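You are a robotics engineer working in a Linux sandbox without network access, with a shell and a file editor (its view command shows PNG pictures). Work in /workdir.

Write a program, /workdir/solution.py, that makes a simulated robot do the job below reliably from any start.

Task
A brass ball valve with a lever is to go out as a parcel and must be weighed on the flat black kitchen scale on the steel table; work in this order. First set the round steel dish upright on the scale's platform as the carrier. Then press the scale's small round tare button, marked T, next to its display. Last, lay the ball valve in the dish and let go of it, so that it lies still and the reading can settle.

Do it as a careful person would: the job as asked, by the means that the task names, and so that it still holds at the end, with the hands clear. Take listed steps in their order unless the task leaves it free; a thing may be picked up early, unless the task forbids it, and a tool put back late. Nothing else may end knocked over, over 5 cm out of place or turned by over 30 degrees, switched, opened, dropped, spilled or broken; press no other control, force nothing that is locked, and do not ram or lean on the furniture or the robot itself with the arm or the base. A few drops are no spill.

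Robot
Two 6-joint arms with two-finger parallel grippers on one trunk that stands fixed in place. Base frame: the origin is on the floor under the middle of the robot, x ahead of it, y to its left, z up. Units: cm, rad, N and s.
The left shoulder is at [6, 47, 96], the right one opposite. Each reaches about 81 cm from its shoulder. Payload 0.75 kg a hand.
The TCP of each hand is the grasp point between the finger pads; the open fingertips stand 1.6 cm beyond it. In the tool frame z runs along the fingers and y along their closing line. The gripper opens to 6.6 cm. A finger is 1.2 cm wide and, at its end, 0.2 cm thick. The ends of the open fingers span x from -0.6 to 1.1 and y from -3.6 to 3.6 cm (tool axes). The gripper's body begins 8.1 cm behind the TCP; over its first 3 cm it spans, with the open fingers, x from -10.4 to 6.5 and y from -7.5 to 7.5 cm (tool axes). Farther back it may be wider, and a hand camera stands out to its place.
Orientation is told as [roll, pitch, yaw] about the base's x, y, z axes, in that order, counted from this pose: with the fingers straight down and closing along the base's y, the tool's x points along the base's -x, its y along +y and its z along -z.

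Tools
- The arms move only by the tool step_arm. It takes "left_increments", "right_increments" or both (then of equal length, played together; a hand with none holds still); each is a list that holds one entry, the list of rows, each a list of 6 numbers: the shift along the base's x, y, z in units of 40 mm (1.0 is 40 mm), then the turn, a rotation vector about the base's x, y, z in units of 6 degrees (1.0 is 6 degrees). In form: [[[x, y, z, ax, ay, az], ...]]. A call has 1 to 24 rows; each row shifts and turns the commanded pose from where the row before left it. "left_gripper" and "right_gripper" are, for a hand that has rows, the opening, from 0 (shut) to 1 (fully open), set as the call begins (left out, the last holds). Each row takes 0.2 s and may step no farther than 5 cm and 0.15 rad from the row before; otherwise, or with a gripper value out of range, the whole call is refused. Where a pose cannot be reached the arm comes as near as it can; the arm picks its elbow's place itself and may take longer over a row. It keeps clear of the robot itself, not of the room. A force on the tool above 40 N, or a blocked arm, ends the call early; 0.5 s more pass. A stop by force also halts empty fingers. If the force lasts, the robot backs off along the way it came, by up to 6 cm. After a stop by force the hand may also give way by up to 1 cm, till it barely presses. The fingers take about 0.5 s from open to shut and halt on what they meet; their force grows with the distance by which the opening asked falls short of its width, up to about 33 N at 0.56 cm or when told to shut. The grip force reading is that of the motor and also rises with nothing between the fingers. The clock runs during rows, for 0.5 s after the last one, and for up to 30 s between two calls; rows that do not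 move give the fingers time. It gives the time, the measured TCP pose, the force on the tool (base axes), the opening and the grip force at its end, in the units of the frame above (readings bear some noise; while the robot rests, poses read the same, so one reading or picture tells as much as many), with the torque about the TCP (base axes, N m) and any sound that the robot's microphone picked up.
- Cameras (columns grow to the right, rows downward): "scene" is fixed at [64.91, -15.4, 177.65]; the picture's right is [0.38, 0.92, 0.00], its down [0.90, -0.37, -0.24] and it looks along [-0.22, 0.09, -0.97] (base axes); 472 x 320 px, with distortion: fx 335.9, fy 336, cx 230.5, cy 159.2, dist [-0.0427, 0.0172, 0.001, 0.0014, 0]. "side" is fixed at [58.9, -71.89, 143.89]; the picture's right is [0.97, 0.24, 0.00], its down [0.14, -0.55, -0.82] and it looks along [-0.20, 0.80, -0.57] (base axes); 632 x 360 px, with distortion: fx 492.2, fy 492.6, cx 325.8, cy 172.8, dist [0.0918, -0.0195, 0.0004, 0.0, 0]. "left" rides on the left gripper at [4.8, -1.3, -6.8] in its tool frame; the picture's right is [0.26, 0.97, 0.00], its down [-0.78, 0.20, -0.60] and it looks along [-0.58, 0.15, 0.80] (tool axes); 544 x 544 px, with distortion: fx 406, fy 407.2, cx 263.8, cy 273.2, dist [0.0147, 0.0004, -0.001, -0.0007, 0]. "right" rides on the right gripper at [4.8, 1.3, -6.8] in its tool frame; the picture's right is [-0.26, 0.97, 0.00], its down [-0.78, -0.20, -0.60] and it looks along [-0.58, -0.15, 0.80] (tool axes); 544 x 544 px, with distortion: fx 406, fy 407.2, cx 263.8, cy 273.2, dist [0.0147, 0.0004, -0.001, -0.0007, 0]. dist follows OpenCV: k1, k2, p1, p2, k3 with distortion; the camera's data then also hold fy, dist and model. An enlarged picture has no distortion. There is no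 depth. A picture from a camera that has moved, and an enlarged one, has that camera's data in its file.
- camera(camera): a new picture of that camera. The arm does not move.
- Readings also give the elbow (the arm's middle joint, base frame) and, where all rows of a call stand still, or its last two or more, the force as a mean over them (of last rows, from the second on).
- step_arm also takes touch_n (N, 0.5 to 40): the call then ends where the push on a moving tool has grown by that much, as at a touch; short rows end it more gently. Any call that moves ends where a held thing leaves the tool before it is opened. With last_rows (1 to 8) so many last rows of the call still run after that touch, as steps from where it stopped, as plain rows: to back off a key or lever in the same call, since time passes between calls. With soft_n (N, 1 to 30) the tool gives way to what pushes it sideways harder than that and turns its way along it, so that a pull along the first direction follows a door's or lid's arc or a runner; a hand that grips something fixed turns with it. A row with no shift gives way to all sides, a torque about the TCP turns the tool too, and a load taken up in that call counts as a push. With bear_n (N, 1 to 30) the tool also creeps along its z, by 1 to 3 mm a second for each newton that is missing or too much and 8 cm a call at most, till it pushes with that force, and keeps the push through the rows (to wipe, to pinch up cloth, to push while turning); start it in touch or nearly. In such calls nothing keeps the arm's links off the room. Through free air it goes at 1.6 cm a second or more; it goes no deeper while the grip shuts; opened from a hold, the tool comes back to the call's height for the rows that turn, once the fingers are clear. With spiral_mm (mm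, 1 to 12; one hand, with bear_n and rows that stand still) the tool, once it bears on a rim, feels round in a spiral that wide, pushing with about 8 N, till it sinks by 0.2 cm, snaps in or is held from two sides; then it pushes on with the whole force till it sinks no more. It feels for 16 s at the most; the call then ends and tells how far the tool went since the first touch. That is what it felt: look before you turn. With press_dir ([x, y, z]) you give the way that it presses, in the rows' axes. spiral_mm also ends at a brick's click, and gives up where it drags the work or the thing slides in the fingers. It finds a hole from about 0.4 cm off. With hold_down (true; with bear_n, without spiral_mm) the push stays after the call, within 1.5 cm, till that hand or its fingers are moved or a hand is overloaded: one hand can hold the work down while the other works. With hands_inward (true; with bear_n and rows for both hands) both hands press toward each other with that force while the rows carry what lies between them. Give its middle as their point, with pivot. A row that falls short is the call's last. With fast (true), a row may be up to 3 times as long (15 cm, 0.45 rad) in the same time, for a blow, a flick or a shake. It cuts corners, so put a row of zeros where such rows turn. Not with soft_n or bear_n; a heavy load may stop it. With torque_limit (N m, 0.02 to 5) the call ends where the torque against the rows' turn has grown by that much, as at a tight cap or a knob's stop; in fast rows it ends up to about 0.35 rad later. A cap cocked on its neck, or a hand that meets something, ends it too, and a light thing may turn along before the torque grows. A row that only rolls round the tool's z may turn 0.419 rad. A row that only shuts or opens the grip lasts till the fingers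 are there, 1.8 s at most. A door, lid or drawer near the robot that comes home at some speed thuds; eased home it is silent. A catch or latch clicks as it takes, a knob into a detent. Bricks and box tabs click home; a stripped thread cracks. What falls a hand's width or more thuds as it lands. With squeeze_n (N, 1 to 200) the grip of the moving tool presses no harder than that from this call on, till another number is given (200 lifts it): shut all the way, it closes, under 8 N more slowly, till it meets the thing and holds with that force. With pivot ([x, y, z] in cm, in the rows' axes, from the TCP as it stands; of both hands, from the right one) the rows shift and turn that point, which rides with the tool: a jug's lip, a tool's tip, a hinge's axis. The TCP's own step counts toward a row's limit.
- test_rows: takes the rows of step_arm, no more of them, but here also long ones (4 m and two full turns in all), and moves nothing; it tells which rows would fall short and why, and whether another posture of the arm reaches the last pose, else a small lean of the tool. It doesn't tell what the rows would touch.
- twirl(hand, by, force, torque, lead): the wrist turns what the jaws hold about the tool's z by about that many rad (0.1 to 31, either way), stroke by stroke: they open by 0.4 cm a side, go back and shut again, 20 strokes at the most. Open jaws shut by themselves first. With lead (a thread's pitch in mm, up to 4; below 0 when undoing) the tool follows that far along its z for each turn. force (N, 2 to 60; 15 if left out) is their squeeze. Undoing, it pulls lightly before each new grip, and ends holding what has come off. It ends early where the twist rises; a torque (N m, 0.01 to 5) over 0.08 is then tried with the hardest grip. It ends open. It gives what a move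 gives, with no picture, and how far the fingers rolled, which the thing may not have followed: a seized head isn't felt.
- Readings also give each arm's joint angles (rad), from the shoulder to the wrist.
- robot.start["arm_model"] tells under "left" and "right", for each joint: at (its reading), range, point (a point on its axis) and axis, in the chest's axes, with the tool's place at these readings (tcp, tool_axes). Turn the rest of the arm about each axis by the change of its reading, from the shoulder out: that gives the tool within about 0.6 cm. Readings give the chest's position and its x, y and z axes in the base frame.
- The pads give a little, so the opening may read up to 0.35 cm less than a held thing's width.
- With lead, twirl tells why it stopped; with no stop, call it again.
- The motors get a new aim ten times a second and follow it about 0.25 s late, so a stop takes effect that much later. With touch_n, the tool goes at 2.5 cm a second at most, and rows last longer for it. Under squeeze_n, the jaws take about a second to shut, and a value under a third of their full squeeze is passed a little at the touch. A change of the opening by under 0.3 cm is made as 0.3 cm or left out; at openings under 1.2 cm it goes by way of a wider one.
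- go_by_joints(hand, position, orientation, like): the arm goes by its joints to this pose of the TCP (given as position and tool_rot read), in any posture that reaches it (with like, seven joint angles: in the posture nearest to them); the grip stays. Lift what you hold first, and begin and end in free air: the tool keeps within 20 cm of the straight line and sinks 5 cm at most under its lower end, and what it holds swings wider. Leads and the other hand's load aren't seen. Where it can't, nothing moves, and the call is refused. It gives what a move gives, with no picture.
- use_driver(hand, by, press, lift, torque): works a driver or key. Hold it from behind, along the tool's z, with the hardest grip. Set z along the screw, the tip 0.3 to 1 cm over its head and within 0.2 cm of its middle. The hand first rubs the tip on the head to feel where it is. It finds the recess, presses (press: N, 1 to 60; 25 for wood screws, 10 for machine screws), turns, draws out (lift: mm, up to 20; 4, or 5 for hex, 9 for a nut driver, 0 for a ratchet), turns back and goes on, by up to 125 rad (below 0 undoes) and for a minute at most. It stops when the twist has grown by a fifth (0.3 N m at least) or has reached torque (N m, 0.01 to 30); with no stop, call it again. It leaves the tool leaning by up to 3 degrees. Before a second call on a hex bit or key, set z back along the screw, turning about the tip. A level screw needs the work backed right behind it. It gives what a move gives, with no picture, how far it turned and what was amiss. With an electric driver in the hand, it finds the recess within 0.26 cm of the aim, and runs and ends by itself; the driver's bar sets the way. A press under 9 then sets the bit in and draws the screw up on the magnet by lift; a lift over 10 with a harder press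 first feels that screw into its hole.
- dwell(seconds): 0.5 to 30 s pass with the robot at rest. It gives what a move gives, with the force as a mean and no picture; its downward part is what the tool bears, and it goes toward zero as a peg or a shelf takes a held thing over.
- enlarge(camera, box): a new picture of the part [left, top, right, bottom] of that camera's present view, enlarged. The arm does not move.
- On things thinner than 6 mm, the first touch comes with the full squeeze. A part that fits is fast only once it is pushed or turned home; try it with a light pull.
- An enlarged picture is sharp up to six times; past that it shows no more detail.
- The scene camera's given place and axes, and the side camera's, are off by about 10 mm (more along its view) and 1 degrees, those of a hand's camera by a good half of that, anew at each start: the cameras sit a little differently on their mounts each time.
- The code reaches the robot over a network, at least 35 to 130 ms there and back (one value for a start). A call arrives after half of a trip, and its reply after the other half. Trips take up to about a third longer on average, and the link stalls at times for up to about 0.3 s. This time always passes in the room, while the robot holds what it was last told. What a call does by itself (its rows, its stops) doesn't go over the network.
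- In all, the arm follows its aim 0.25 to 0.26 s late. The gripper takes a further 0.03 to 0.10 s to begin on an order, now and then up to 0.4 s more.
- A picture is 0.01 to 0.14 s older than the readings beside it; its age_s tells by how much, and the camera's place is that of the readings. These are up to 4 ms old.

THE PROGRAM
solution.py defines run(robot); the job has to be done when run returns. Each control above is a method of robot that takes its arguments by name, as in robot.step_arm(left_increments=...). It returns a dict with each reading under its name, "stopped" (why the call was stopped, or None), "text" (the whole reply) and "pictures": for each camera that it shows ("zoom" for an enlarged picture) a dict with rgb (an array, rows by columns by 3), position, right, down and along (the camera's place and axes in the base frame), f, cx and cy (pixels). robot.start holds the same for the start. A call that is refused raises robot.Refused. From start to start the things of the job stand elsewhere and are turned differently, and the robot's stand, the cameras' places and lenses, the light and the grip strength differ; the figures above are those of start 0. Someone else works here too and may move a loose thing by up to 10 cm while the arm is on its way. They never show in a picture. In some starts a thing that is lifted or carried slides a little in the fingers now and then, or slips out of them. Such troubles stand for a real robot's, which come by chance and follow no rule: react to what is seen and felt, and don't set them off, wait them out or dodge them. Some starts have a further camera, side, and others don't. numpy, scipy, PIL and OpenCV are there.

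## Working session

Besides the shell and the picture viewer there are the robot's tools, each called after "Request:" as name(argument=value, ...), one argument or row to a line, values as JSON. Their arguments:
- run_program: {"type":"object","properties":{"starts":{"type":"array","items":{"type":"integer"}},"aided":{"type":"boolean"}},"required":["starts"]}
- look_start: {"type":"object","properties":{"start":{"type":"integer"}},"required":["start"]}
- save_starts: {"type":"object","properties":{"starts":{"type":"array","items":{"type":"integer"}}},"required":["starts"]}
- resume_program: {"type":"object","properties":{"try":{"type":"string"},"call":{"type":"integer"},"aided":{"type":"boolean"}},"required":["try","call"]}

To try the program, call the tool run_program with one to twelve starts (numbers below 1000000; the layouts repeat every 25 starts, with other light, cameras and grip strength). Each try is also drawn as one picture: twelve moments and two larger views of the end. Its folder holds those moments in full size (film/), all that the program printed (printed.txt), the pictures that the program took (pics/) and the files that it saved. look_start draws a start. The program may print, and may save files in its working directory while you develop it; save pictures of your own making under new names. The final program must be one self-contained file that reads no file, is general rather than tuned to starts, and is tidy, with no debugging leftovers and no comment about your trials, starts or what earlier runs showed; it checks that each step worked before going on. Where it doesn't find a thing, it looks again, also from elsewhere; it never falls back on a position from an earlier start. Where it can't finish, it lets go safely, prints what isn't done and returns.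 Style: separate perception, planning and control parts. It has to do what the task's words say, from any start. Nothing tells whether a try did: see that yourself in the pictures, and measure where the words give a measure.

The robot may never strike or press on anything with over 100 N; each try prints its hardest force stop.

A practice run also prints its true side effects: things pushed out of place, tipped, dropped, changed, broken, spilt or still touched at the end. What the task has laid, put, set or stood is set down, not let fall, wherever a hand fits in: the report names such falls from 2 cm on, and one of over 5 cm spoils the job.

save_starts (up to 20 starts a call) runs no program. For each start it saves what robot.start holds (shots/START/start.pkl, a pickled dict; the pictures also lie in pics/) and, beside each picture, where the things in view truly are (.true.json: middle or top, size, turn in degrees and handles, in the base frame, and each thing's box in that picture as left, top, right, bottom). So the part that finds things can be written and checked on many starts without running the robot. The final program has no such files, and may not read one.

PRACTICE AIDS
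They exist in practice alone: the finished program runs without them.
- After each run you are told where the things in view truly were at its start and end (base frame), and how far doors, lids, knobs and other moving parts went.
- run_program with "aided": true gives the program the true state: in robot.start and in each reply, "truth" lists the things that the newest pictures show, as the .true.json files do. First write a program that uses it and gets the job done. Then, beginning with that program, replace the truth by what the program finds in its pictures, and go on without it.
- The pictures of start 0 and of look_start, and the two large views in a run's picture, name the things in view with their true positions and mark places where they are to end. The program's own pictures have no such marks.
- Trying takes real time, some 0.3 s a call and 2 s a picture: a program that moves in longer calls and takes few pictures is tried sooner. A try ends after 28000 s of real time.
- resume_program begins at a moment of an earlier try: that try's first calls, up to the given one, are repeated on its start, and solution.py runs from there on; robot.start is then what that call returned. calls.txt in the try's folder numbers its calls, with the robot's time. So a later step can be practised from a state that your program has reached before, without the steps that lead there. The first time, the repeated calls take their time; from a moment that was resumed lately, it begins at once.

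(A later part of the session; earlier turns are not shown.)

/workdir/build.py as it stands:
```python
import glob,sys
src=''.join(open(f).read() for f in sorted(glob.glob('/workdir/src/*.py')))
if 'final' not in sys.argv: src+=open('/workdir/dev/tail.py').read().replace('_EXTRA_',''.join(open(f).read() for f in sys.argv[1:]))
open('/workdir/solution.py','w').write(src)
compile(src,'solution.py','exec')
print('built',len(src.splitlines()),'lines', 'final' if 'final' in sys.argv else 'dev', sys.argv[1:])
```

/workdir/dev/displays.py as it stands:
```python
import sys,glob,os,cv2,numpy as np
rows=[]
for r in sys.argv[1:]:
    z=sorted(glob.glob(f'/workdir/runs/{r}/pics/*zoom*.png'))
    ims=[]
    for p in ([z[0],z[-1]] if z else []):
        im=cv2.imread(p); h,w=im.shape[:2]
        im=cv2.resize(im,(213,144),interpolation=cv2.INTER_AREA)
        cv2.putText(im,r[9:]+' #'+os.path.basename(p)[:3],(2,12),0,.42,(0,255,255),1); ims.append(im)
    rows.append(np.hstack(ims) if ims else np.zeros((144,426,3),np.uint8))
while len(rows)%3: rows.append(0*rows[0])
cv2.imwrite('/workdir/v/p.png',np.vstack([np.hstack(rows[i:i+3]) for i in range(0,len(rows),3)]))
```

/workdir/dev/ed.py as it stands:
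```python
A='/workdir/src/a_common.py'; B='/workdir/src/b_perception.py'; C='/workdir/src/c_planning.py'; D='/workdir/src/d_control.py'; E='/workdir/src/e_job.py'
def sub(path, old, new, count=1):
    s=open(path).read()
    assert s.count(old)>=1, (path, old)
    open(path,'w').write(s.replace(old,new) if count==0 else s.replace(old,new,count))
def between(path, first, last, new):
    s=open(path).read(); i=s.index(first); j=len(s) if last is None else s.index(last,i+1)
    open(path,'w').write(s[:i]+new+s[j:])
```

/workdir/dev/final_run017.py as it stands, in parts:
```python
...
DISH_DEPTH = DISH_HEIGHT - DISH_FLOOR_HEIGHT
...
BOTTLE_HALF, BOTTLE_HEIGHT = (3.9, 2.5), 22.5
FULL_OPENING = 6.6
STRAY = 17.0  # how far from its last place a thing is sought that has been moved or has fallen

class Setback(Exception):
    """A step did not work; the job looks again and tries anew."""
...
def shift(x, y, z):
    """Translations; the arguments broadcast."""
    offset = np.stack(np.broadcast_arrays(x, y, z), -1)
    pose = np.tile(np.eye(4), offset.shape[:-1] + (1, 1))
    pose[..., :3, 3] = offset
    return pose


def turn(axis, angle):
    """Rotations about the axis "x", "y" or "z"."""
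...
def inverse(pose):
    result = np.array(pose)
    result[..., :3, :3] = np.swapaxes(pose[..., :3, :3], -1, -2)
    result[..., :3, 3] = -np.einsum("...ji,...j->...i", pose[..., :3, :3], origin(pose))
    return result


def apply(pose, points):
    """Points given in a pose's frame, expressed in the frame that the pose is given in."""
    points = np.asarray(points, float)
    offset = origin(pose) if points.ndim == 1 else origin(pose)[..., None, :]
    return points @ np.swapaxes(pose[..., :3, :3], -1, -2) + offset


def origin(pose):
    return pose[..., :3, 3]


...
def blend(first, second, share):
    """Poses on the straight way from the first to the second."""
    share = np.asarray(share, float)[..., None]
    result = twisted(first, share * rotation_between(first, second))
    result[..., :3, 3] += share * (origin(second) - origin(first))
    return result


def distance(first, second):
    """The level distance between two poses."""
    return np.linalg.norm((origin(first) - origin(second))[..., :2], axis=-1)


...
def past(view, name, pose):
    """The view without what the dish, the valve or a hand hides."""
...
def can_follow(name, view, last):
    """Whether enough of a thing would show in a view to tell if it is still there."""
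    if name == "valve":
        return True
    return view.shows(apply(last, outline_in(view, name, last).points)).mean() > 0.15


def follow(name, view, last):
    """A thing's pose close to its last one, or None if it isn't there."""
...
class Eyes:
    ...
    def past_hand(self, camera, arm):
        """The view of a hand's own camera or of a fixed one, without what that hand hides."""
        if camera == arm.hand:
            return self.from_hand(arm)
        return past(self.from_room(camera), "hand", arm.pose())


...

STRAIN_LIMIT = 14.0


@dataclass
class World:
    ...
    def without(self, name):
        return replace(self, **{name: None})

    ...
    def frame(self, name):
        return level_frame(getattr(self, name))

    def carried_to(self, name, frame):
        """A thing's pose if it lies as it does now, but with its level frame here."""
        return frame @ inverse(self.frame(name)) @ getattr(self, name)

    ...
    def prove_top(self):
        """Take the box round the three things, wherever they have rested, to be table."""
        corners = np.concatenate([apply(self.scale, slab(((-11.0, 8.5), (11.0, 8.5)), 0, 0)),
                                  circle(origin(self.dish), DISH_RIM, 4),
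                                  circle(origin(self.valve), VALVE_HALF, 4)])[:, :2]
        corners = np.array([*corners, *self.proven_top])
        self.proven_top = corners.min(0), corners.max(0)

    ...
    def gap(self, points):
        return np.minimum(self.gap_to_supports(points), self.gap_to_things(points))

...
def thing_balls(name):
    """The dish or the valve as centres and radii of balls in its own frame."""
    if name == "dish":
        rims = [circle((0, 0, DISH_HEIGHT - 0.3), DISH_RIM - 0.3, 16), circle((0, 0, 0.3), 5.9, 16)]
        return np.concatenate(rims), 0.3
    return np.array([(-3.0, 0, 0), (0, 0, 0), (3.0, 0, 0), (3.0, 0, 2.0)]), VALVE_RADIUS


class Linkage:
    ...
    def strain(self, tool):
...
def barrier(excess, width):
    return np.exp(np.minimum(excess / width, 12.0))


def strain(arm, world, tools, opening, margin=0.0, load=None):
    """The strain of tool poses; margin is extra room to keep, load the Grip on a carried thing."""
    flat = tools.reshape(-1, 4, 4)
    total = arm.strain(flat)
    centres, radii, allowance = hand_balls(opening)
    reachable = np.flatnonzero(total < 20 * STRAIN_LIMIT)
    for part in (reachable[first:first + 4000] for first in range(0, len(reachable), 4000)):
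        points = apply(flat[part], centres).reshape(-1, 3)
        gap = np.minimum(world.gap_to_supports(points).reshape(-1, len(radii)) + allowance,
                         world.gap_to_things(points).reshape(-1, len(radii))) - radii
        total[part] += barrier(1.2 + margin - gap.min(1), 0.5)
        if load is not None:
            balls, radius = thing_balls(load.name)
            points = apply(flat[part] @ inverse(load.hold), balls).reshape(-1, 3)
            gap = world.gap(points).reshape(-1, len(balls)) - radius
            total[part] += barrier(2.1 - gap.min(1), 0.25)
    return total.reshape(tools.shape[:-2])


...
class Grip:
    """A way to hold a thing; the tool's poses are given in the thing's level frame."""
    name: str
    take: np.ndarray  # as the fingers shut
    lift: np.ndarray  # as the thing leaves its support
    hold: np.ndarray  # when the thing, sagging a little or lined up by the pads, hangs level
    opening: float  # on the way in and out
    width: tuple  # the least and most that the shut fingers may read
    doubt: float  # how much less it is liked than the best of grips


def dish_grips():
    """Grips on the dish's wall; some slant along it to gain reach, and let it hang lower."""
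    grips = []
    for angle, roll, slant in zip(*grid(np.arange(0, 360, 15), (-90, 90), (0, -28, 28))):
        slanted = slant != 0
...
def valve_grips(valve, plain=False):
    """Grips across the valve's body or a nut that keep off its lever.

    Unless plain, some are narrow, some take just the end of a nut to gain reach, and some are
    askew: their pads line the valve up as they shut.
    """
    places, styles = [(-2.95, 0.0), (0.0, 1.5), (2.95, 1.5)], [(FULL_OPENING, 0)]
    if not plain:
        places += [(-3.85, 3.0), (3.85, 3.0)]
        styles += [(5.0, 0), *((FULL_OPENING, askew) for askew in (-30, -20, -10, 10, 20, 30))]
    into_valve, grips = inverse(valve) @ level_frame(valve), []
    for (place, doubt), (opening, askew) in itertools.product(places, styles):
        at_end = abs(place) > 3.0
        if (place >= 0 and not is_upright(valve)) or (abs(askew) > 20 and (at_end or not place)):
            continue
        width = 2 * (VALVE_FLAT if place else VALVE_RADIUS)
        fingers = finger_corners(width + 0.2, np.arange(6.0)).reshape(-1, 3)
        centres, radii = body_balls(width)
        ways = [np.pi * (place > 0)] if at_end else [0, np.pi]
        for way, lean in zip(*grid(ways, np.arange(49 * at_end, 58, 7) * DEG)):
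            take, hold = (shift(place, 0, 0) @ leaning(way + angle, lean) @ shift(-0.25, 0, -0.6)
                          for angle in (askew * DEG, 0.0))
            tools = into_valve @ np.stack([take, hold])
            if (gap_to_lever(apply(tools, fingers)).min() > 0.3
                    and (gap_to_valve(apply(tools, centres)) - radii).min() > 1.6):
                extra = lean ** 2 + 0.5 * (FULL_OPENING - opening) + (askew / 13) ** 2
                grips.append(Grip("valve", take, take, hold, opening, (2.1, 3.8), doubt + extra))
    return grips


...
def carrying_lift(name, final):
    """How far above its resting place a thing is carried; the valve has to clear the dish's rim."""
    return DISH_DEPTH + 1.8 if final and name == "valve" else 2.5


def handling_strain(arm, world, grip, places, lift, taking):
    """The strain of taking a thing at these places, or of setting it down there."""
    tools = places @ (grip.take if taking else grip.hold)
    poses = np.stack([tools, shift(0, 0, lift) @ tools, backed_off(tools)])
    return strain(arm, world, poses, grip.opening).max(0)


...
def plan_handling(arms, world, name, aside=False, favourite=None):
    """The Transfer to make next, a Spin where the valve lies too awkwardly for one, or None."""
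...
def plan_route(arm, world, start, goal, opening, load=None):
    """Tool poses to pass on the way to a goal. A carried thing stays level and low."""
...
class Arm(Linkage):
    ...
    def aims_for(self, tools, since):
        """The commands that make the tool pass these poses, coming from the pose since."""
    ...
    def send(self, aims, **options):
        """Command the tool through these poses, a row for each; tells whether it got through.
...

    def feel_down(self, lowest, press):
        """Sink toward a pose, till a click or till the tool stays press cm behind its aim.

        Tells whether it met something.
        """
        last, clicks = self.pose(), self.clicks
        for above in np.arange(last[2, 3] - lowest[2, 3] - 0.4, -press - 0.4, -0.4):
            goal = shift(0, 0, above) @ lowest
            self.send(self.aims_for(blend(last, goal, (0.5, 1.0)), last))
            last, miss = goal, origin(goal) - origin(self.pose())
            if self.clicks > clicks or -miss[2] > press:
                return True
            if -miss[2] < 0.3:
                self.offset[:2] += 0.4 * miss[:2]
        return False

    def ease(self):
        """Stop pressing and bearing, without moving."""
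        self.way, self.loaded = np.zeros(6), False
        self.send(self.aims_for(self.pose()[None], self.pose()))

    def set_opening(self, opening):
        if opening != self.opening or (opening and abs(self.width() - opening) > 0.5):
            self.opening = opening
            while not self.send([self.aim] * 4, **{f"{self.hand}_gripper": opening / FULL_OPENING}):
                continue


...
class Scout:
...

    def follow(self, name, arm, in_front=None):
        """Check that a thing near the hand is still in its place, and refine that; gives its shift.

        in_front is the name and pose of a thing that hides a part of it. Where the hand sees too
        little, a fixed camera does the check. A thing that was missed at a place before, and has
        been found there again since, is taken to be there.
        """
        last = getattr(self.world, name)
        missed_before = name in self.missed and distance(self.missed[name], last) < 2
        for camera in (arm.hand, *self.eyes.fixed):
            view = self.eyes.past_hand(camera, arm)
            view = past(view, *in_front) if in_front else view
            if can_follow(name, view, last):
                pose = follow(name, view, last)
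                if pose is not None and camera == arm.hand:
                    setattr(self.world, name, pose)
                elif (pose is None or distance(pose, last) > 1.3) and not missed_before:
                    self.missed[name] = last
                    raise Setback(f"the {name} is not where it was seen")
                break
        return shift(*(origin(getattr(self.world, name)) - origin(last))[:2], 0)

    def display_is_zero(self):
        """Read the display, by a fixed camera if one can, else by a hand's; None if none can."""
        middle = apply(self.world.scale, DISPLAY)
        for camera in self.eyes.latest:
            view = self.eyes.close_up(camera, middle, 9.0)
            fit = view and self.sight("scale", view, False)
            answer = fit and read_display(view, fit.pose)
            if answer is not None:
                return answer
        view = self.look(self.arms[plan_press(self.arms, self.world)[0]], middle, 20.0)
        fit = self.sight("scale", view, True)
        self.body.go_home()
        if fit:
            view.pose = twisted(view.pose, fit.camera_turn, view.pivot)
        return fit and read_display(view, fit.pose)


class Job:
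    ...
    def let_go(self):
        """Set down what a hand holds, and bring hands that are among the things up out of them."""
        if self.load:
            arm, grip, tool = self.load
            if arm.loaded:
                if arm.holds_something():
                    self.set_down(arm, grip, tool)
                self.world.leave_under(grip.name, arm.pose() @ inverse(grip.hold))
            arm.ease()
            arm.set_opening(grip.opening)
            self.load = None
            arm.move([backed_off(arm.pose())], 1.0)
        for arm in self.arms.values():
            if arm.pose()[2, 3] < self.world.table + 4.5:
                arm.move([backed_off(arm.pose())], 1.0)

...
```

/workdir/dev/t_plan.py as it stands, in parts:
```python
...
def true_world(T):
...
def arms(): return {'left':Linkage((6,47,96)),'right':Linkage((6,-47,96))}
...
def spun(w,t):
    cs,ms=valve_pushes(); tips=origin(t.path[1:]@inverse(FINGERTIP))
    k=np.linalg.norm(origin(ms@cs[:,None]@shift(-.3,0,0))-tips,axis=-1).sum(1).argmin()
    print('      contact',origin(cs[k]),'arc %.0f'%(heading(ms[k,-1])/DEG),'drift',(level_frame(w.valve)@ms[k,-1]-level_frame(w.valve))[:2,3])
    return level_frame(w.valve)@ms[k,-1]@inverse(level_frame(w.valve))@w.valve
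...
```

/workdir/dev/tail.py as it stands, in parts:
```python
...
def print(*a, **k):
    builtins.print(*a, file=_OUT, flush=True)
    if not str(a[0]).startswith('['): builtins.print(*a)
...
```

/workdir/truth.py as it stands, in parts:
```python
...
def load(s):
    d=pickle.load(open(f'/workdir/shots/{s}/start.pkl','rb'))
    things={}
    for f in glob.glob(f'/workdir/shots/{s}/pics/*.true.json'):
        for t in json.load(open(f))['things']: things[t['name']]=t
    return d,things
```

```bash
cd /workdir && cat > /tmp/e2.py <<'E'
exec(open('/workdir/dev/ed.py').read())
sub(A,'''FULL_OPENING = 6.6
''','''FULL_OPENING, NARROW_OPENING = 6.6, 5.0
''')
sub(C,'''STRAIN_LIMIT = 14.0
''','''STRAIN_LIMIT = 14.0
CARRYING_ROOM = {"dish": 2.8, "valve": 2.1}  # kept round a carried thing, which may slide down
''')
sub(C,'''barrier(2.1 - gap.min(1), 0.25)''','''barrier(CARRYING_ROOM[load.name] - gap.min(1), 0.25)''')
sub(C,'''    return DISH_DEPTH + 1.8 if final and name == "valve" else 2.5
''','''    return DISH_DEPTH + 1.8 if final and name == "valve" else CARRYING_ROOM[name] + 0.4
''')
sub(C,'''    opening: float  # on the way in and out
''','''    opening: float  # on the way in
''')
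sub(C,'''    doubt: float  # how much less it is liked than the best of grips
''','''    doubt: float  # how much less it is liked than the best of grips

    @property
    def release(self):
        """The opening on the way out, when the thing lies midway between the fingers."""
        return min(self.opening, NARROW_OPENING)
''')
sub(C,'''        styles += [(5.0, 0), *((FULL_OPENING, askew) for askew in (-30, -20, -10, 10, 20, 30))]
''','''        styles += [(NARROW_OPENING, 0)]
        styles += [(FULL_OPENING, askew) for askew in (-30, -20, -10, 10, 20, 30)]
''')
sub(C,'''    return strain(arm, world, poses, grip.opening).max(0)
''','''    return strain(arm, world, poses, grip.opening if taking else grip.release).max(0)
''')
between(D,'    def feel_down(','    def ease(','''    def feel_down(self, lowest, press):
        """Sink toward a pose, till the tool meets something and stays press cm behind its aim."""
        last = self.pose()
        for above in np.arange(last[2, 3] - lowest[2, 3] - 0.4, -press - 0.4, -0.4):
            goal = shift(0, 0, above) @ lowest
            self.send(self.aims_for(blend(last, goal, (0.5, 1.0)), last))
            last, miss = goal, origin(goal) - origin(self.pose())
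            if -miss[2] > press:
                return
            if -miss[2] < 0.3:
                self.offset[:2] += 0.4 * miss[:2]

''')
between(E,'    def follow(self, name, arm','    def display_is_zero(','''    def follow(self, name, arm, in_front=None):
        """Check that a thing near the hand is still in its place, and refine that; gives its shift.

        in_front is the name and pose of a thing that hides a part of it. Where the hand sees too
        little, the fixed cameras do the check. A thing that was missed at a place before, and has
        been found there again since, is taken to be there.
        """
        last, missed = getattr(self.world, name), False
        for camera in (arm.hand, *self.eyes.fixed):
            view = self.eyes.past_hand(camera, arm)
            view = past(view, *in_front) if in_front else view
            if can_follow(name, view, last):
                pose = follow(name, view, last)
                if pose is not None and camera == arm.hand:
                    setattr(self.world, name, pose)
                    return shift(*(origin(pose) - origin(last))[:2], 0)
                missed = pose is None or distance(pose, last) > 1.3
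                if not (missed and in_front):
                    break
        if missed and (name not in self.missed or distance(self.missed[name], last) > 2):
            self.missed[name] = last
            raise Setback(f"the {name} is not where it was seen")
        return np.eye(4)

''')
sub(E,'''            arm, grip, tool = self.load
            if arm.loaded:
''','''            arm, grip, tool = self.load
            opening = grip.release if arm.loaded else grip.opening
            if arm.loaded:
''')
sub(E,'''            arm.ease()
            arm.set_opening(grip.opening)
''','''            arm.ease()
            arm.set_opening(opening)
''')
E
python /tmp/e2.py && awk 'length>100 {print FILENAME":"FNR": "$0}' src/*.py; cat dev/t_mc.py; cat dev/t_plan.py | head -50
```

```text
import os; os.environ['OMP_NUM_THREADS']=os.environ['OPENBLAS_NUM_THREADS']='1'
src=open('/workdir/dev/t_plan.py').read().split("if __name__")[0]; exec(src)
from multiprocessing import Pool
def case(k):
    rng=np.random.default_rng(k); s=k%25; d,T=load(s); w=true_world(T); A=arms(); name=NAME
    for _ in range(200):
        a=rng.uniform(0,2*np.pi); r=rng.uniform(5,10)
        p=shift(r*np.cos(a),r*np.sin(a),0)@getattr(w,name)@turn('z',rng.uniform(-.4,.4))
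        balls,rad=thing_balls(name); pts=apply(p,balls); o=replace(w.without(name),table=-np.inf)
        room=(np.minimum(o.gap_to_supports(pts),o.gap_to_things(pts))-rad).min()
        far=min(distance(p,shift(*x.shoulder)) for x in A.values())
        if room>1.0 and far<FAR and p[0,3]>36: break
    setattr(w,name,p); w.prove_top(); out=[]
    ok=simulate(w,A,say=lambda *a: out.append(' '.join(map(str,a))))
    return k,ok,'%s far %.1f room %.1f'%(ps(p),far,room),out
NAME=sys.argv[1]; FAR=float(sys.argv[2])
import io,contextlib
def quiet(k):
    with contextlib.redirect_stdout(io.StringIO()): return case(k)
if __name__=='__main__':
    ks=range(*map(int,sys.argv[3].split('-'))) if '-' in sys.argv[3] else list(map(int,sys.argv[3:]))
    n=0;bad=0;steps=[]
    with Pool(os.cpu_count()) as P:
        for k,ok,txt,out in P.imap(quiet,ks):
            n+=1; steps.append(len(out))
            if not ok or len(out)>6: bad+=not ok; print(k,'layout',k%25,ok,txt,'|',len(out),out[-1][:60],flush=True)
    print(n,'cases',bad,'bad; steps',np.bincount(steps))
exec(open('/workdir/dev/lib.py').read())
def true_world(T):
    w=World()
    s=T['kitchen scale']['centre']; w.scale=shift(s[0],s[1],86.8)
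    d=T['steel parts dish']['centre']; w.dish=shift(d[0],d[1],85)
    v=T['ball valve']; w.valve=shift(v['centre'][0],v['centre'][1],86.75)@turn('z',v['yaw']*DEG)
    w.bottle=shift(s[0]+20,s[1]-44,85)@turn('z',np.pi/2)
    corners = np.concatenate([
            apply(w.scale, np.concatenate(rounded_box(np.zeros(3), SCALE_HALF, 2.0, 4.0))),
            apply(w.dish, circle((0, 0, 0), DISH_RIM, 24)),
            apply(level_frame(w.valve), circle((0, 0, 0), VALVE_HALF, 12))])
    w.proven_top = corners[:,:2].min(0),corners[:,:2].max(0)
    return w
def arms(): return {'left':Linkage((6,47,96)),'right':Linkage((6,-47,96))}
def ps(T): return '%s yaw %.0f'%(origin(T),heading(T)/DEG)
def tf(t):
    if isinstance(t,Spin): return 'SPIN %s from %s to %s lean %.0f cost %.1f'%(t.hand,origin(t.path[1]@inverse(FINGERTIP)),origin(t.path[-1]@inverse(FINGERTIP)),np.arccos(-t.path[0][2,2])/DEG,t.cost)
    g=t.grip; print(end='doubt %.1f '%g.doubt)
    return '%s at %s lean %.0f askew %.0f open %.1f -> %s final %s cost %.1f'%(t.hand,origin(g.take),np.arccos(-g.take[2,2])/DEG,rotation_between(g.hold,g.take)[2]/DEG,g.opening,ps(t.place),t.final,t.cost)
def spun(w,t):
    cs,ms=valve_pushes(); tips=origin(t.path[1:]@inverse(FINGERTIP))
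    k=np.linalg.norm(origin(ms@cs[:,None]@shift(-.3,0,0))-tips,axis=-1).sum(1).argmin()
    print('      contact',origin(cs[k]),'arc %.0f'%(heading(ms[k,-1])/DEG),'drift',(level_frame(w.valve)@ms[k,-1]-level_frame(w.valve))[:2,3])
    return level_frame(w.valve)@ms[k,-1]@inverse(level_frame(w.valve))@w.valve
def simulate(w,A,say=print,names=('dish','valve')):
    for name in names:
        for k in range(6):
            t0=time.time()
            t=plan_handling(A,w,name)
            if not t: say('   FAIL'); return False
            say('  ',name,tf(t),'%.1fs'%(time.time()-t0))
            if isinstance(t,Spin): w.valve=spun(w,t); continue
            setattr(w,name,t.place@inverse(level_frame(getattr(w,name)))@getattr(w,name))
            if t.final: break
        else: say('   LOOP'); return False
    return True
if __name__=='__main__':
  for s in map(int,sys.argv[1:]):
    d,T=load(s); w=true_world(T); A=arms()
    print('==',s,'scale',ps(w.scale),'dish',ps(w.dish),'valve',ps(w.valve))
    simulate(w,A)
```

```bash
cd /workdir && cat > dev/t_route.py <<'E'
import os; os.environ['OMP_NUM_THREADS']=os.environ['OPENBLAS_NUM_THREADS']='1'
src=open('/workdir/dev/t_plan.py').read().split("if __name__")[0]; exec(src)
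from multiprocessing import Pool
def case(k):
    rng=np.random.default_rng(k); s=k%25; d,T=load(s); w=true_world(T); A=arms(); out=[]
    if k>=25:
        name='dish' if k%2 else 'valve'
        for _ in range(200):
            a=rng.uniform(0,2*np.pi); r=rng.uniform(5,10)
            p=shift(r*np.cos(a),r*np.sin(a),0)@getattr(w,name)@turn('z',rng.uniform(-.4,.4))
            balls,rad=thing_balls(name); room=(replace(w.without(name),table=-np.inf).gap(apply(p,balls))-rad).min()
            if room>.5 and min(distance(p,shift(*x.shoulder)) for x in A.values())<77 and p[0,3]>36: break
        setattr(w,name,p); w.prove_top()
    for name in ('dish','valve'):
        for _ in range(6):
            t=plan_handling(A,w,name)
            if not t: out.append((name,'NOPLAN',0,0,0)); return k,out
            if isinstance(t,Spin):
                import io,contextlib
                with contextlib.redirect_stdout(io.StringIO()): w.valve=spun(w,t)
                continue
            g=t.grip; a=A[t.hand]; o=w.without(name); op=0.3 if name=='dish' else 2.6
            st=shift(0,0,carrying_lift(name,False))@w.frame(name)@g.lift; go=shift(0,0,carrying_lift(name,t.final))@t.place@g.hold
            try:
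                kn=np.stack([st,*plan_route(a,o,st,go,op,g)]); P=blend(kn[:-1,None],kn[1:,None],np.linspace(0,1,25)).reshape(-1,4,4)
                th=P@inverse(g.hold); balls,rad=thing_balls(name)
                out.append((name,'ok',th[:,2,3].max()-85-1.75*(name=='valve'),a.strain(P).max(),(o.gap(apply(th,balls))-rad).min(),t.final,strain(a,o,go,op)))
            except Setback: out.append((name,'NOROUTE',0,0,0))
            setattr(w,name,w.carried_to(name,t.place))
            if t.final: break
    return k,out
if __name__=='__main__':
    R=[]
    with Pool(2) as P:
        for k,out in P.imap(case,range(int(sys.argv[1]),int(sys.argv[2]))):
            for o in out:
                if o[1]!='ok' or o[3]>9 or o[4]<1.2: print(k,k%25,o[0],o[1],np.array(o[2:],float))
                else: R.append(o)
    for n in ('dish','valve'):
        for f in (False,True):
            v=np.array([o[2:5] for o in R if o[0]==n and o[5]==f])
            print(n,'final' if f else 'relay',len(v),'height med/max',np.median(v[:,0]).round(1),v[:,0].max().round(1),'strain med/max',np.median(v[:,1]).round(1),v[:,1].max().round(1),'gap med/min',np.median(v[:,2]).round(1),v[:,2].min().round(1))
E
time timeout 570 python dev/t_route.py 0 125
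```

```text
98 23 valve NOPLAN [0. 0. 0.]
dish relay 59 height med/max 3.3 3.4 strain med/max 0.0 0.0 gap med/min 3.2 2.3
dish final 125 height med/max 5.3 6.8 strain med/max 0.0 2.3 gap med/min 3.0 2.3
valve relay 104 height med/max 2.6 4.9 strain med/max 0.5 7.7 gap med/min 2.6 1.6
valve final 124 height med/max 9.4 11.8 strain med/max 0.3 8.8 gap med/min 2.2 1.7
real	6m10.305s
user	11m27.687s
sys	0m11.081s
```

```bash
cd /workdir && python build.py final && cp solution.py dev/final_run019.py
```

```text
built 1731 lines final ['final']
```

Request:
run_program(
  starts=[212,213,214,215,216,217,218,219,220,221,222,223],
  aided=false,
)

```text
start 212: the program ran to its end; ended at 207 s after 125 calls; force stops 0; side effects: none; picture: runs/019_start212/film.png
truly, at the start (base frame, cm): steel parts dish middle [45.8, -11.5, 87.1], turned 88.0 degrees; kitchen scale pan top [53.8, 11.8, 86.8], turned -90.0 degrees; kitchen scale tare button middle [43.4, 6.3, 86.9], slid to -0.0 (shut 0.0, open 0.2); ball valve middle [66.5, -14.1, 87.2], turned 12.0 degrees; kitchen scale middle [52.0, 11.8, 85.9], turned -90.0 degrees; stirring rod middle [50.0, -46.5, 85.3], turned 4.0 degrees; ball valve lever middle [68.0, -13.8, 89.8], turned to 0.0 degrees (shut 90.0, open 0.0); washing-up liquid middle [72.0, -32.2, 96.2], turned -90.0 degrees; safety goggles middle [44.0, -58.0, 88.7], turned -70.0 degrees
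truly, at the end (base frame, cm): steel parts dish middle [53.5, 11.7, 88.9], turned 86.0 degrees; kitchen scale pan top [53.8, 11.8, 86.8], turned -90.0 degrees; kitchen scale tare button middle [43.4, 6.3, 86.9], slid to -0.0 (shut 0.0, open 0.2); ball valve middle [54.5, 10.8, 90.4], turned -29.0 degrees; stirring rod middle [50.0, -46.5, 85.3], turned 4.0 degrees; safety goggles middle [44.0, -58.0, 88.7], turned -70.0 degrees; ball valve lever middle [55.8, 10.1, 93.0], turned to 0.0 degrees (shut 90.0, open 0.0); kitchen scale middle [52.0, 11.8, 85.9], turned -90.0 degrees
truly, parts that move: kitchen scale tare button slides from 0 (shut) to 2 (open) mm: -0 at the start, -0 to 2 on the way, -0 at the end; ball valve lever turns from 90 (shut) to 0 (open) degrees: 0 at the start, 0 to 0 on the way, 0 at the end
Done: the valve lies in the dish on the tared scale.

start 213: the program ran to its end; ended at 340 s after 191 calls; force stops 0; side effects: none; picture: runs/019_start213/film.png
truly, at the start (base frame, cm): steel parts dish middle [48.1, -18.5, 87.1], turned 87.0 degrees; kitchen scale pan top [59.9, 8.0, 86.8], turned -90.0 degrees; kitchen scale tare button middle [49.5, 2.5, 86.9], slid to -0.0 (shut 0.0, open 0.2); ball valve middle [75.3, -17.5, 87.2], turned 83.0 degrees; kitchen scale middle [58.1, 8.0, 85.9], turned -90.0 degrees; stirring rod middle [50.0, -46.5, 85.3], turned 4.0 degrees
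truly, at the end (base frame, cm): steel parts dish middle [60.3, 7.8, 88.9], turned 86.0 degrees; kitchen scale pan top [59.9, 8.0, 86.8], turned -90.0 degrees; kitchen scale tare button middle [49.5, 2.5, 86.9], slid to -0.0 (shut 0.0, open 0.2); ball valve middle [61.2, 7.3, 90.4], turned -30.0 degrees; stirring rod middle [50.0, -46.5, 85.3], turned 4.0 degrees; safety goggles middle [44.0, -58.0, 88.7], turned -70.0 degrees
truly, parts that move: kitchen scale tare button slides from 0 (shut) to 2 (open) mm: -0 at the start, -0 to 2 on the way, -0 at the end; ball valve lever turns from 90 (shut) to 0 (open) degrees: 0 at the start, 0 to 0 on the way, 0 at the end
Setback: the dish is not where it was seen
Done: the valve lies in the dish on the tared scale.

start 214: the program ran to its end; ended at 202 s after 119 calls; force stops 0; side effects: none; picture: runs/019_start214/film.png
truly, at the start (base frame, cm): steel parts dish middle [40.3, 1.0, 87.1], turned 172.0 degrees; kitchen scale pan top [53.8, 19.0, 86.8], turned -90.0 degrees; kitchen scale tare button middle [43.4, 13.5, 86.9], slid to -0.0 (shut 0.0, open 0.2); ball valve middle [55.5, -11.1, 87.2], turned -33.0 degrees; ball valve lever middle [56.8, -11.9, 89.8], turned to 0.0 degrees (shut 90.0, open 0.0); kitchen scale middle [52.0, 19.0, 85.9], turned -90.0 degrees; stirring rod middle [50.0, -31.5, 85.3], turned 4.0 degrees; safety goggles middle [44.0, -43.0, 88.7], turned -70.0 degrees; washing-up liquid middle [72.0, -25.0, 96.2], turned -90.0 degrees
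truly, at the end (base frame, cm): steel parts dish middle [53.4, 18.8, 88.9], turned 169.0 degrees; kitchen scale pan top [53.8, 19.0, 86.8], turned -90.0 degrees; kitchen scale tare button middle [43.4, 13.5, 86.9], slid to -0.0 (shut 0.0, open 0.2); ball valve middle [53.4, 18.8, 90.4], turned 0.0 degrees; safety goggles middle [44.0, -43.0, 88.7], turned -70.0 degrees; stirring rod middle [50.0, -31.5, 85.3], turned 4.0 degrees; ball valve lever middle [54.9, 18.8, 93.0], turned to 0.0 degrees (shut 90.0, open 0.0); kitchen scale middle [52.0, 19.0, 85.9], turned -90.0 degrees; lab beaker middle [59.8, -45.0, 89.7], turned 0.0 degrees
truly, parts that move: kitchen scale tare button slides from 0 (shut) to 2 (open) mm: -0 at the start, -0 to 2 on the way, -0 at the end; ball valve lever turns from 90 (shut) to 0 (open) degrees: 0 at the start, 0 to 0 on the way, 0 at the end
Done: the valve lies in the dish on the tared scale.

start 215: the program ran to its end; ended at 256 s after 148 calls; force stops 0; side effects: none; picture: runs/019_start215/film.png
truly, at the start (base frame, cm): steel parts dish middle [40.9, -13.1, 87.1], turned -108.0 degrees; kitchen scale pan top [53.8, 16.0, 86.8], turned -90.0 degrees; kitchen scale tare button middle [43.4, 10.5, 86.9], slid to -0.0 (shut 0.0, open 0.2); ball valve middle [74.1, -15.7, 87.2], turned 42.0 degrees; kitchen scale middle [52.0, 16.0, 85.9], turned -90.0 degrees; stirring rod middle [50.0, -41.5, 85.3], turned 4.0 degrees; safety goggles middle [44.0, -53.0, 88.7], turned -70.0 degrees; washing-up liquid middle [72.0, -28.0, 96.2], turned -90.0 degrees
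truly, at the end (base frame, cm): steel parts dish middle [54.8, 16.4, 88.9], turned -108.0 degrees; kitchen scale pan top [53.8, 16.0, 86.8], turned -90.0 degrees; kitchen scale tare button middle [43.4, 10.5, 86.9], slid to -0.0 (shut 0.0, open 0.2); ball valve middle [54.8, 16.5, 90.4], turned -29.0 degrees; safety goggles middle [44.0, -53.0, 88.7], turned -70.0 degrees; stirring rod middle [50.0, -41.5, 85.3], turned 4.0 degrees; ball valve lever middle [56.1, 15.7, 93.0], turned to 0.0 degrees (shut 90.0, open 0.0); kitchen scale middle [52.0, 16.0, 85.9], turned -90.0 degrees; lab beaker middle [59.8, -55.0, 89.7], turned 0.0 degrees
truly, parts that move: kitchen scale tare button slides from 0 (shut) to 2 (open) mm: -0 at the start, -0 to 2 on the way, -0 at the end; ball valve lever turns from 90 (shut) to 0 (open) degrees: 0 at the start, 0 to 0 on the way, 0 at the end
Setback: the dish is not where it was seen
Done: the valve lies in the dish on the tared scale.

start 216: the program ran to its end; ended at 212 s after 122 calls; force stops 0; side effects: none; picture: runs/019_start216/film.png
truly, at the start (base frame, cm): steel parts dish middle [45.3, -5.5, 87.1], turned -121.0 degrees; kitchen scale pan top [50.5, 18.0, 86.8], turned -90.0 degrees; kitchen scale tare button middle [40.1, 12.5, 86.9], slid to -0.0 (shut 0.0, open 0.2); ball valve middle [65.1, -7.5, 87.2], turned 53.0 degrees; kitchen scale middle [48.7, 18.0, 85.9], turned -90.0 degrees; ball valve lever middle [66.0, -6.3, 89.8], turned to 0.0 degrees (shut 90.0, open 0.0); stirring rod middle [50.0, -36.5, 85.3], turned 4.0 degrees
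truly, at the end (base frame, cm): steel parts dish middle [50.4, 17.9, 88.9], turned -122.0 degrees; kitchen scale pan top [50.5, 18.0, 86.8], turned -90.0 degrees; kitchen scale tare button middle [40.1, 12.5, 86.9], slid to -0.0 (shut 0.0, open 0.2); ball valve middle [50.5, 17.7, 90.4], turned -1.0 degrees; safety goggles middle [44.0, -48.0, 88.7], turned -70.0 degrees; ball valve lever middle [51.9, 17.7, 93.0], turned to 0.0 degrees (shut 90.0, open 0.0); stirring rod middle [50.0, -36.5, 85.3], turned 4.0 degrees; kitchen scale middle [48.7, 18.0, 85.9], turned -90.0 degrees; lab beaker middle [59.8, -50.0, 89.7], turned 0.0 degrees; washing-up liquid middle [68.7, -26.0, 96.2], turned -90.0 degrees
truly, parts that move: kitchen scale tare button slides from 0 (shut) to 2 (open) mm: -0 at the start, -0 to 2 on the way, -0 at the end; ball valve lever turns from 90 (shut) to 0 (open) degrees: 0 at the start, 0 to 0 on the way, 0 at the end
Done: the valve lies in the dish on the tared scale.

start 217: the program ran to its end; ended at 212 s after 121 calls; force stops 0; side effects: none; picture: runs/019_start217/film.png
truly, at the start (base frame, cm): steel parts dish middle [37.7, -5.6, 87.1], turned 12.0 degrees; kitchen scale pan top [53.8, 21.8, 86.8], turned -90.0 degrees; kitchen scale tare button middle [43.4, 16.3, 86.9], slid to -0.0 (shut 0.0, open 0.2); ball valve middle [56.1, -13.2, 87.2], turned -88.0 degrees; kitchen scale middle [52.0, 21.8, 85.9], turned -90.0 degrees; ball valve lever middle [56.2, -14.7, 89.8], turned to 0.0 degrees (shut 90.0, open 0.0); stirring rod middle [50.0, -36.5, 85.3], turned 4.0 degrees
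truly, at the end (base frame, cm): steel parts dish middle [53.9, 22.0, 88.9], turned 5.0 degrees; kitchen scale pan top [53.8, 21.8, 86.8], turned -90.0 degrees; kitchen scale tare button middle [43.4, 16.3, 86.9], slid to -0.0 (shut 0.0, open 0.2); ball valve middle [54.1, 21.9, 90.4], turned -40.0 degrees; safety goggles middle [44.0, -48.0, 88.7], turned -70.0 degrees; stirring rod middle [50.0, -36.5, 85.3], turned 4.0 degrees; ball valve lever middle [55.2, 21.0, 93.0], turned to 0.0 degrees (shut 90.0, open 0.0); kitchen scale middle [52.0, 21.8, 85.9], turned -90.0 degrees; lab beaker middle [59.8, -50.0, 89.7], turned 0.0 degrees
truly, parts that move: kitchen scale tare button slides from 0 (shut) to 2 (open) mm: -0 at the start, -0 to 2 on the way, -0 at the end; ball valve lever turns from 90 (shut) to 0 (open) degrees: 0 at the start, 0 to 0 on the way, 0 at the end
Done: the valve lies in the dish on the tared scale.

start 218: the program ran to its end; ended at 233 s after 137 calls; force stops 0; side effects: none; picture: runs/019_start218/film.png
truly, at the start (base frame, cm): steel parts dish middle [39.8, -4.8, 87.1], turned 93.0 degrees; kitchen scale pan top [53.8, 28.6, 86.8], turned -90.0 degrees; kitchen scale tare button middle [43.4, 23.1, 86.9], slid to -0.0 (shut 0.0, open 0.2); ball valve middle [62.6, -5.3, 87.2], turned 162.0 degrees; kitchen scale middle [52.0, 28.6, 85.9], turned -90.0 degrees; ball valve lever middle [61.2, -4.8, 89.8], turned to 0.0 degrees (shut 90.0, open 0.0); stirring rod middle [50.0, -31.5, 85.3], turned 4.0 degrees; safety goggles middle [44.0, -43.0, 88.7], turned -70.0 degrees
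truly, at the end (base frame, cm): steel parts dish middle [54.0, 28.4, 88.9], turned 88.0 degrees; kitchen scale pan top [53.8, 28.6, 86.8], turned -90.0 degrees; kitchen scale tare button middle [43.4, 23.1, 86.9], slid to -0.0 (shut 0.0, open 0.2); ball valve middle [53.9, 28.4, 90.4], turned -171.0 degrees; safety goggles middle [44.0, -43.0, 88.7], turned -70.0 degrees; ball valve lever middle [52.5, 28.2, 93.0], turned to 0.0 degrees (shut 90.0, open 0.0); stirring rod middle [50.0, -31.5, 85.3], turned 4.0 degrees; kitchen scale middle [52.0, 28.6, 85.9], turned -90.0 degrees; lab beaker middle [59.8, -45.0, 89.7], turned 0.0 degrees; copper elbow middle [46.0, -65.0, 86.2], turned -160.0 degrees
truly, parts that move: kitchen scale tare button slides from 0 (shut) to 2 (open) mm: -0 at the start, -0 to 2.1 on the way, -0 at the end; ball valve lever turns from 90 (shut) to 0 (open) degrees: 0 at the start, 0 to 0 on the way, 0 at the end
Done: the valve lies in the dish on the tared scale.

start 219: the program ran to its end; ended at 204 s after 122 calls; force stops 0; side effects: none; picture: runs/019_start219/film.png
truly, at the start (base frame, cm): steel parts dish middle [40.7, -5.3, 87.1], turned -149.0 degrees; kitchen scale pan top [53.8, 23.8, 86.8], turned -90.0 degrees; kitchen scale tare button middle [43.4, 18.3, 86.9], slid to -0.0 (shut 0.0, open 0.2); ball valve middle [62.3, -4.4, 87.2], turned 37.0 degrees; kitchen scale middle [52.0, 23.8, 85.9], turned -90.0 degrees; ball valve lever middle [63.5, -3.5, 89.8], turned to 0.0 degrees (shut 90.0, open 0.0); stirring rod middle [50.0, -36.5, 85.3], turned 4.0 degrees; safety goggles middle [44.0, -48.0, 88.7], turned -70.0 degrees; washing-up liquid middle [72.0, -20.2, 96.2], turned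 -90.0 degrees
truly, at the end (base frame, cm): steel parts dish middle [54.2, 23.9, 88.9], turned -149.0 degrees; kitchen scale pan top [53.8, 23.8, 86.8], turned -90.0 degrees; kitchen scale tare button middle [43.4, 18.3, 86.9], slid to -0.0 (shut 0.0, open 0.2); ball valve middle [54.3, 23.9, 90.4], turned 12.0 degrees; safety goggles middle [44.0, -48.0, 88.7], turned -70.0 degrees; ball valve lever middle [55.7, 24.2, 93.0], turned to 0.0 degrees (shut 90.0, open 0.0); stirring rod middle [50.0, -36.5, 85.3], turned 4.0 degrees; kitchen scale middle [52.0, 23.8, 85.9], turned -90.0 degrees; lab beaker middle [59.8, -50.0, 89.7], turned 0.0 degrees
truly, parts that move: kitchen scale tare button slides from 0 (shut) to 2 (open) mm: -0 at the start, -0 to 2 on the way, -0 at the end; ball valve lever turns from 90 (shut) to 0 (open) degrees: 0 at the start, 0 to 0 on the way, 0 at the end
Done: the valve lies in the dish on the tared scale.

start 220: the program ran to its end; ended at 153 s after 91 calls; force stops 0; side effects: none; picture: runs/019_start220/film.png
truly, at the start (base frame, cm): steel parts dish middle [49.2, -5.0, 87.1], turned -159.0 degrees; kitchen scale pan top [53.8, 27.4, 86.8], turned -90.0 degrees; kitchen scale tare button middle [43.4, 21.9, 86.9], slid to -0.0 (shut 0.0, open 0.2); ball valve middle [64.0, 8.9, 87.2], turned 2.0 degrees; copper elbow middle [46.0, -70.0, 86.2], turned -160.0 degrees; safety goggles middle [44.0, -48.0, 88.7], turned -70.0 degrees; kitchen scale middle [52.0, 27.4, 85.9], turned -90.0 degrees; hose clip middle [62.0, -62.0, 85.6], turned 70.0 degrees; lab beaker middle [59.8, -50.0, 89.7], turned 0.0 degrees; ball valve lever middle [65.5, 8.9, 89.8], turned to 0.0 degrees (shut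 90.0, open 0.0); stirring rod middle [50.0, -36.5, 85.3], turned 4.0 degrees; washer middle [60.9, -89.1, 85.5], turned 0.0 degrees; washer middle [63.9, -86.2, 85.5], turned 0.0 degrees; parts bin middle [66.0, -86.0, 91.2], turned -90.0 degrees; fluxed brass coupling middle [70.0, -56.0, 86.4], turned 15.0 degrees; washer middle [64.0, -89.0, 85.5], turned 0.0 degrees
truly, at the end (base frame, cm): steel parts dish middle [53.9, 27.0, 88.9], turned -161.0 degrees; kitchen scale pan top [53.8, 27.4, 86.8], turned -90.0 degrees; kitchen scale tare button middle [43.4, 21.9, 86.9], slid to -0.0 (shut 0.0, open 0.2); ball valve middle [55.0, 27.2, 90.4], turned 11.0 degrees; safety goggles middle [44.0, -48.0, 88.7], turned -70.0 degrees; ball valve lever middle [56.5, 27.5, 93.0], turned to 0.0 degrees (shut 90.0, open 0.0); stirring rod middle [50.0, -36.5, 85.3], turned 4.0 degrees; kitchen scale middle [52.0, 27.4, 85.9], turned -90.0 degrees; lab beaker middle [59.8, -50.0, 89.7], turned 0.0 degrees
truly, parts that move: kitchen scale tare button slides from 0 (shut) to 2 (open) mm: -0 at the start, -0 to 2 on the way, -0 at the end; ball valve lever turns from 90 (shut) to 0 (open) degrees: 0 at the start, 0 to 0 on the way, 0 at the end
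Done: the valve lies in the dish on the tared scale.

start 221: the program ran to its end; ended at 264 s after 157 calls; force stops 0; side effects: none; picture: runs/019_start221/film.png
truly, at the start (base frame, cm): steel parts dish middle [40.6, -18.4, 87.1], turned 99.0 degrees; kitchen scale pan top [53.8, 7.4, 86.8], turned -90.0 degrees; kitchen scale tare button middle [43.4, 1.9, 86.9], slid to -0.0 (shut 0.0, open 0.2); ball valve middle [66.2, -8.5, 87.2], turned -12.0 degrees; kitchen scale middle [52.0, 7.4, 85.9], turned -90.0 degrees; stirring rod middle [50.0, -41.5, 85.3], turned 4.0 degrees; safety goggles middle [44.0, -53.0, 88.7], turned -70.0 degrees; ball valve lever middle [67.7, -8.8, 89.8], turned to 0.0 degrees (shut 90.0, open 0.0); washing-up liquid middle [72.0, -36.6, 96.2], turned -90.0 degrees
truly, at the end (base frame, cm): steel parts dish middle [54.1, 7.4, 88.9], turned 108.0 degrees; kitchen scale pan top [53.8, 7.4, 86.8], turned -90.0 degrees; kitchen scale tare button middle [43.4, 1.9, 86.9], slid to -0.0 (shut 0.0, open 0.2); ball valve middle [54.1, 7.6, 90.4], turned -40.0 degrees; safety goggles middle [44.0, -53.0, 88.7], turned -70.0 degrees; stirring rod middle [50.0, -41.5, 85.3], turned 4.0 degrees; ball valve lever middle [55.2, 6.6, 93.0], turned to 0.0 degrees (shut 90.0, open 0.0); kitchen scale middle [52.0, 7.4, 85.9], turned -90.0 degrees; lab beaker middle [59.8, -55.0, 89.7], turned 0.0 degrees
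truly, parts that move: kitchen scale tare button slides from 0 (shut) to 2 (open) mm: -0 at the start, -0 to 2 on the way, -0 at the end; ball valve lever turns from 90 (shut) to 0 (open) degrees: 0 at the start, 0 to 0 on the way, 0 at the end
Setback: the dish is not where it was seen
Done: the valve lies in the dish on the tared scale.

start 222: the program ran to its end; ended at 250 s after 146 calls; force stops 0; side effects: none; picture: runs/019_start222/film.png
truly, at the start (base frame, cm): steel parts dish middle [39.7, -17.1, 87.1], turned -120.0 degrees; kitchen scale pan top [61.6, 8.0, 86.8], turned -90.0 degrees; kitchen scale tare button middle [51.2, 2.5, 86.9], slid to -0.0 (shut 0.0, open 0.2); ball valve middle [68.3, -10.3, 87.2], turned 0.0 degrees; kitchen scale middle [59.8, 8.0, 85.9], turned -90.0 degrees; stirring rod middle [50.0, -46.5, 85.3], turned 4.0 degrees; safety goggles middle [44.0, -58.0, 88.7], turned -70.0 degrees; ball valve lever middle [69.8, -10.3, 89.8], turned to 0.0 degrees (shut 90.0, open 0.0)
truly, at the end (base frame, cm): steel parts dish middle [61.8, 8.0, 88.9], turned -100.0 degrees; kitchen scale pan top [61.6, 8.0, 86.8], turned -90.0 degrees; kitchen scale tare button middle [51.2, 2.5, 86.9], slid to -0.0 (shut 0.0, open 0.2); ball valve middle [62.8, 7.5, 90.4], turned -30.0 degrees; stirring rod middle [50.0, -46.5, 85.3], turned 4.0 degrees; safety goggles middle [44.0, -58.0, 88.7], turned -70.0 degrees
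truly, parts that move: kitchen scale tare button slides from 0 (shut) to 2 (open) mm: -0 at the start, -0 to 2 on the way, -0 at the end; ball valve lever turns from 90 (shut) to 0 (open) degrees: 0 at the start, 0 to 0 on the way, 0 at the end
Done: the valve lies in the dish on the tared scale.

start 223: the program ran to its end; ended at 267 s after 150 calls; force stops 0; side effects: none; picture: runs/019_start223/film.png
truly, at the start (base frame, cm): steel parts dish middle [44.4, -14.6, 87.1], turned 34.0 degrees; kitchen scale pan top [59.2, 18.0, 86.8], turned -90.0 degrees; kitchen scale tare button middle [48.8, 12.5, 86.9], slid to -0.0 (shut 0.0, open 0.2); ball valve middle [65.4, 3.3, 87.2], turned -120.0 degrees; kitchen scale middle [57.4, 18.0, 85.9], turned -90.0 degrees; stirring rod middle [50.0, -36.5, 85.3], turned 4.0 degrees; ball valve lever middle [64.6, 2.0, 89.8], turned to 0.0 degrees (shut 90.0, open 0.0); safety goggles middle [44.0, -48.0, 88.7], turned -70.0 degrees
truly, at the end (base frame, cm): steel parts dish middle [58.9, 17.8, 88.9], turned 30.0 degrees; kitchen scale pan top [59.2, 18.0, 86.8], turned -90.0 degrees; kitchen scale tare button middle [48.8, 12.5, 86.9], slid to -0.0 (shut 0.0, open 0.2); ball valve middle [58.9, 17.7, 90.4], turned -30.0 degrees; safety goggles middle [44.0, -48.0, 88.7], turned -70.0 degrees; stirring rod middle [50.0, -36.5, 85.3], turned 4.0 degrees; ball valve lever middle [60.2, 17.0, 93.0], turned to 0.0 degrees (shut 90.0, open 0.0); kitchen scale middle [57.4, 18.0, 85.9], turned -90.0 degrees; lab beaker middle [59.8, -50.0, 89.7], turned 0.0 degrees
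truly, parts that move: kitchen scale tare button slides from 0 (shut) to 2 (open) mm: -0 at the start, -0 to 2 on the way, -0 at the end; ball valve lever turns from 90 (shut) to 0 (open) degrees: 0 at the start, 0 to 0 on the way, 0 at the end
Setback: the dish is not where it was seen
Done: the valve lies in the dish on the tared scale.
```

```bash
cd /workdir && python dev/displays.py $(cd runs; ls -d 019_*)
```

```text
(no output)
```

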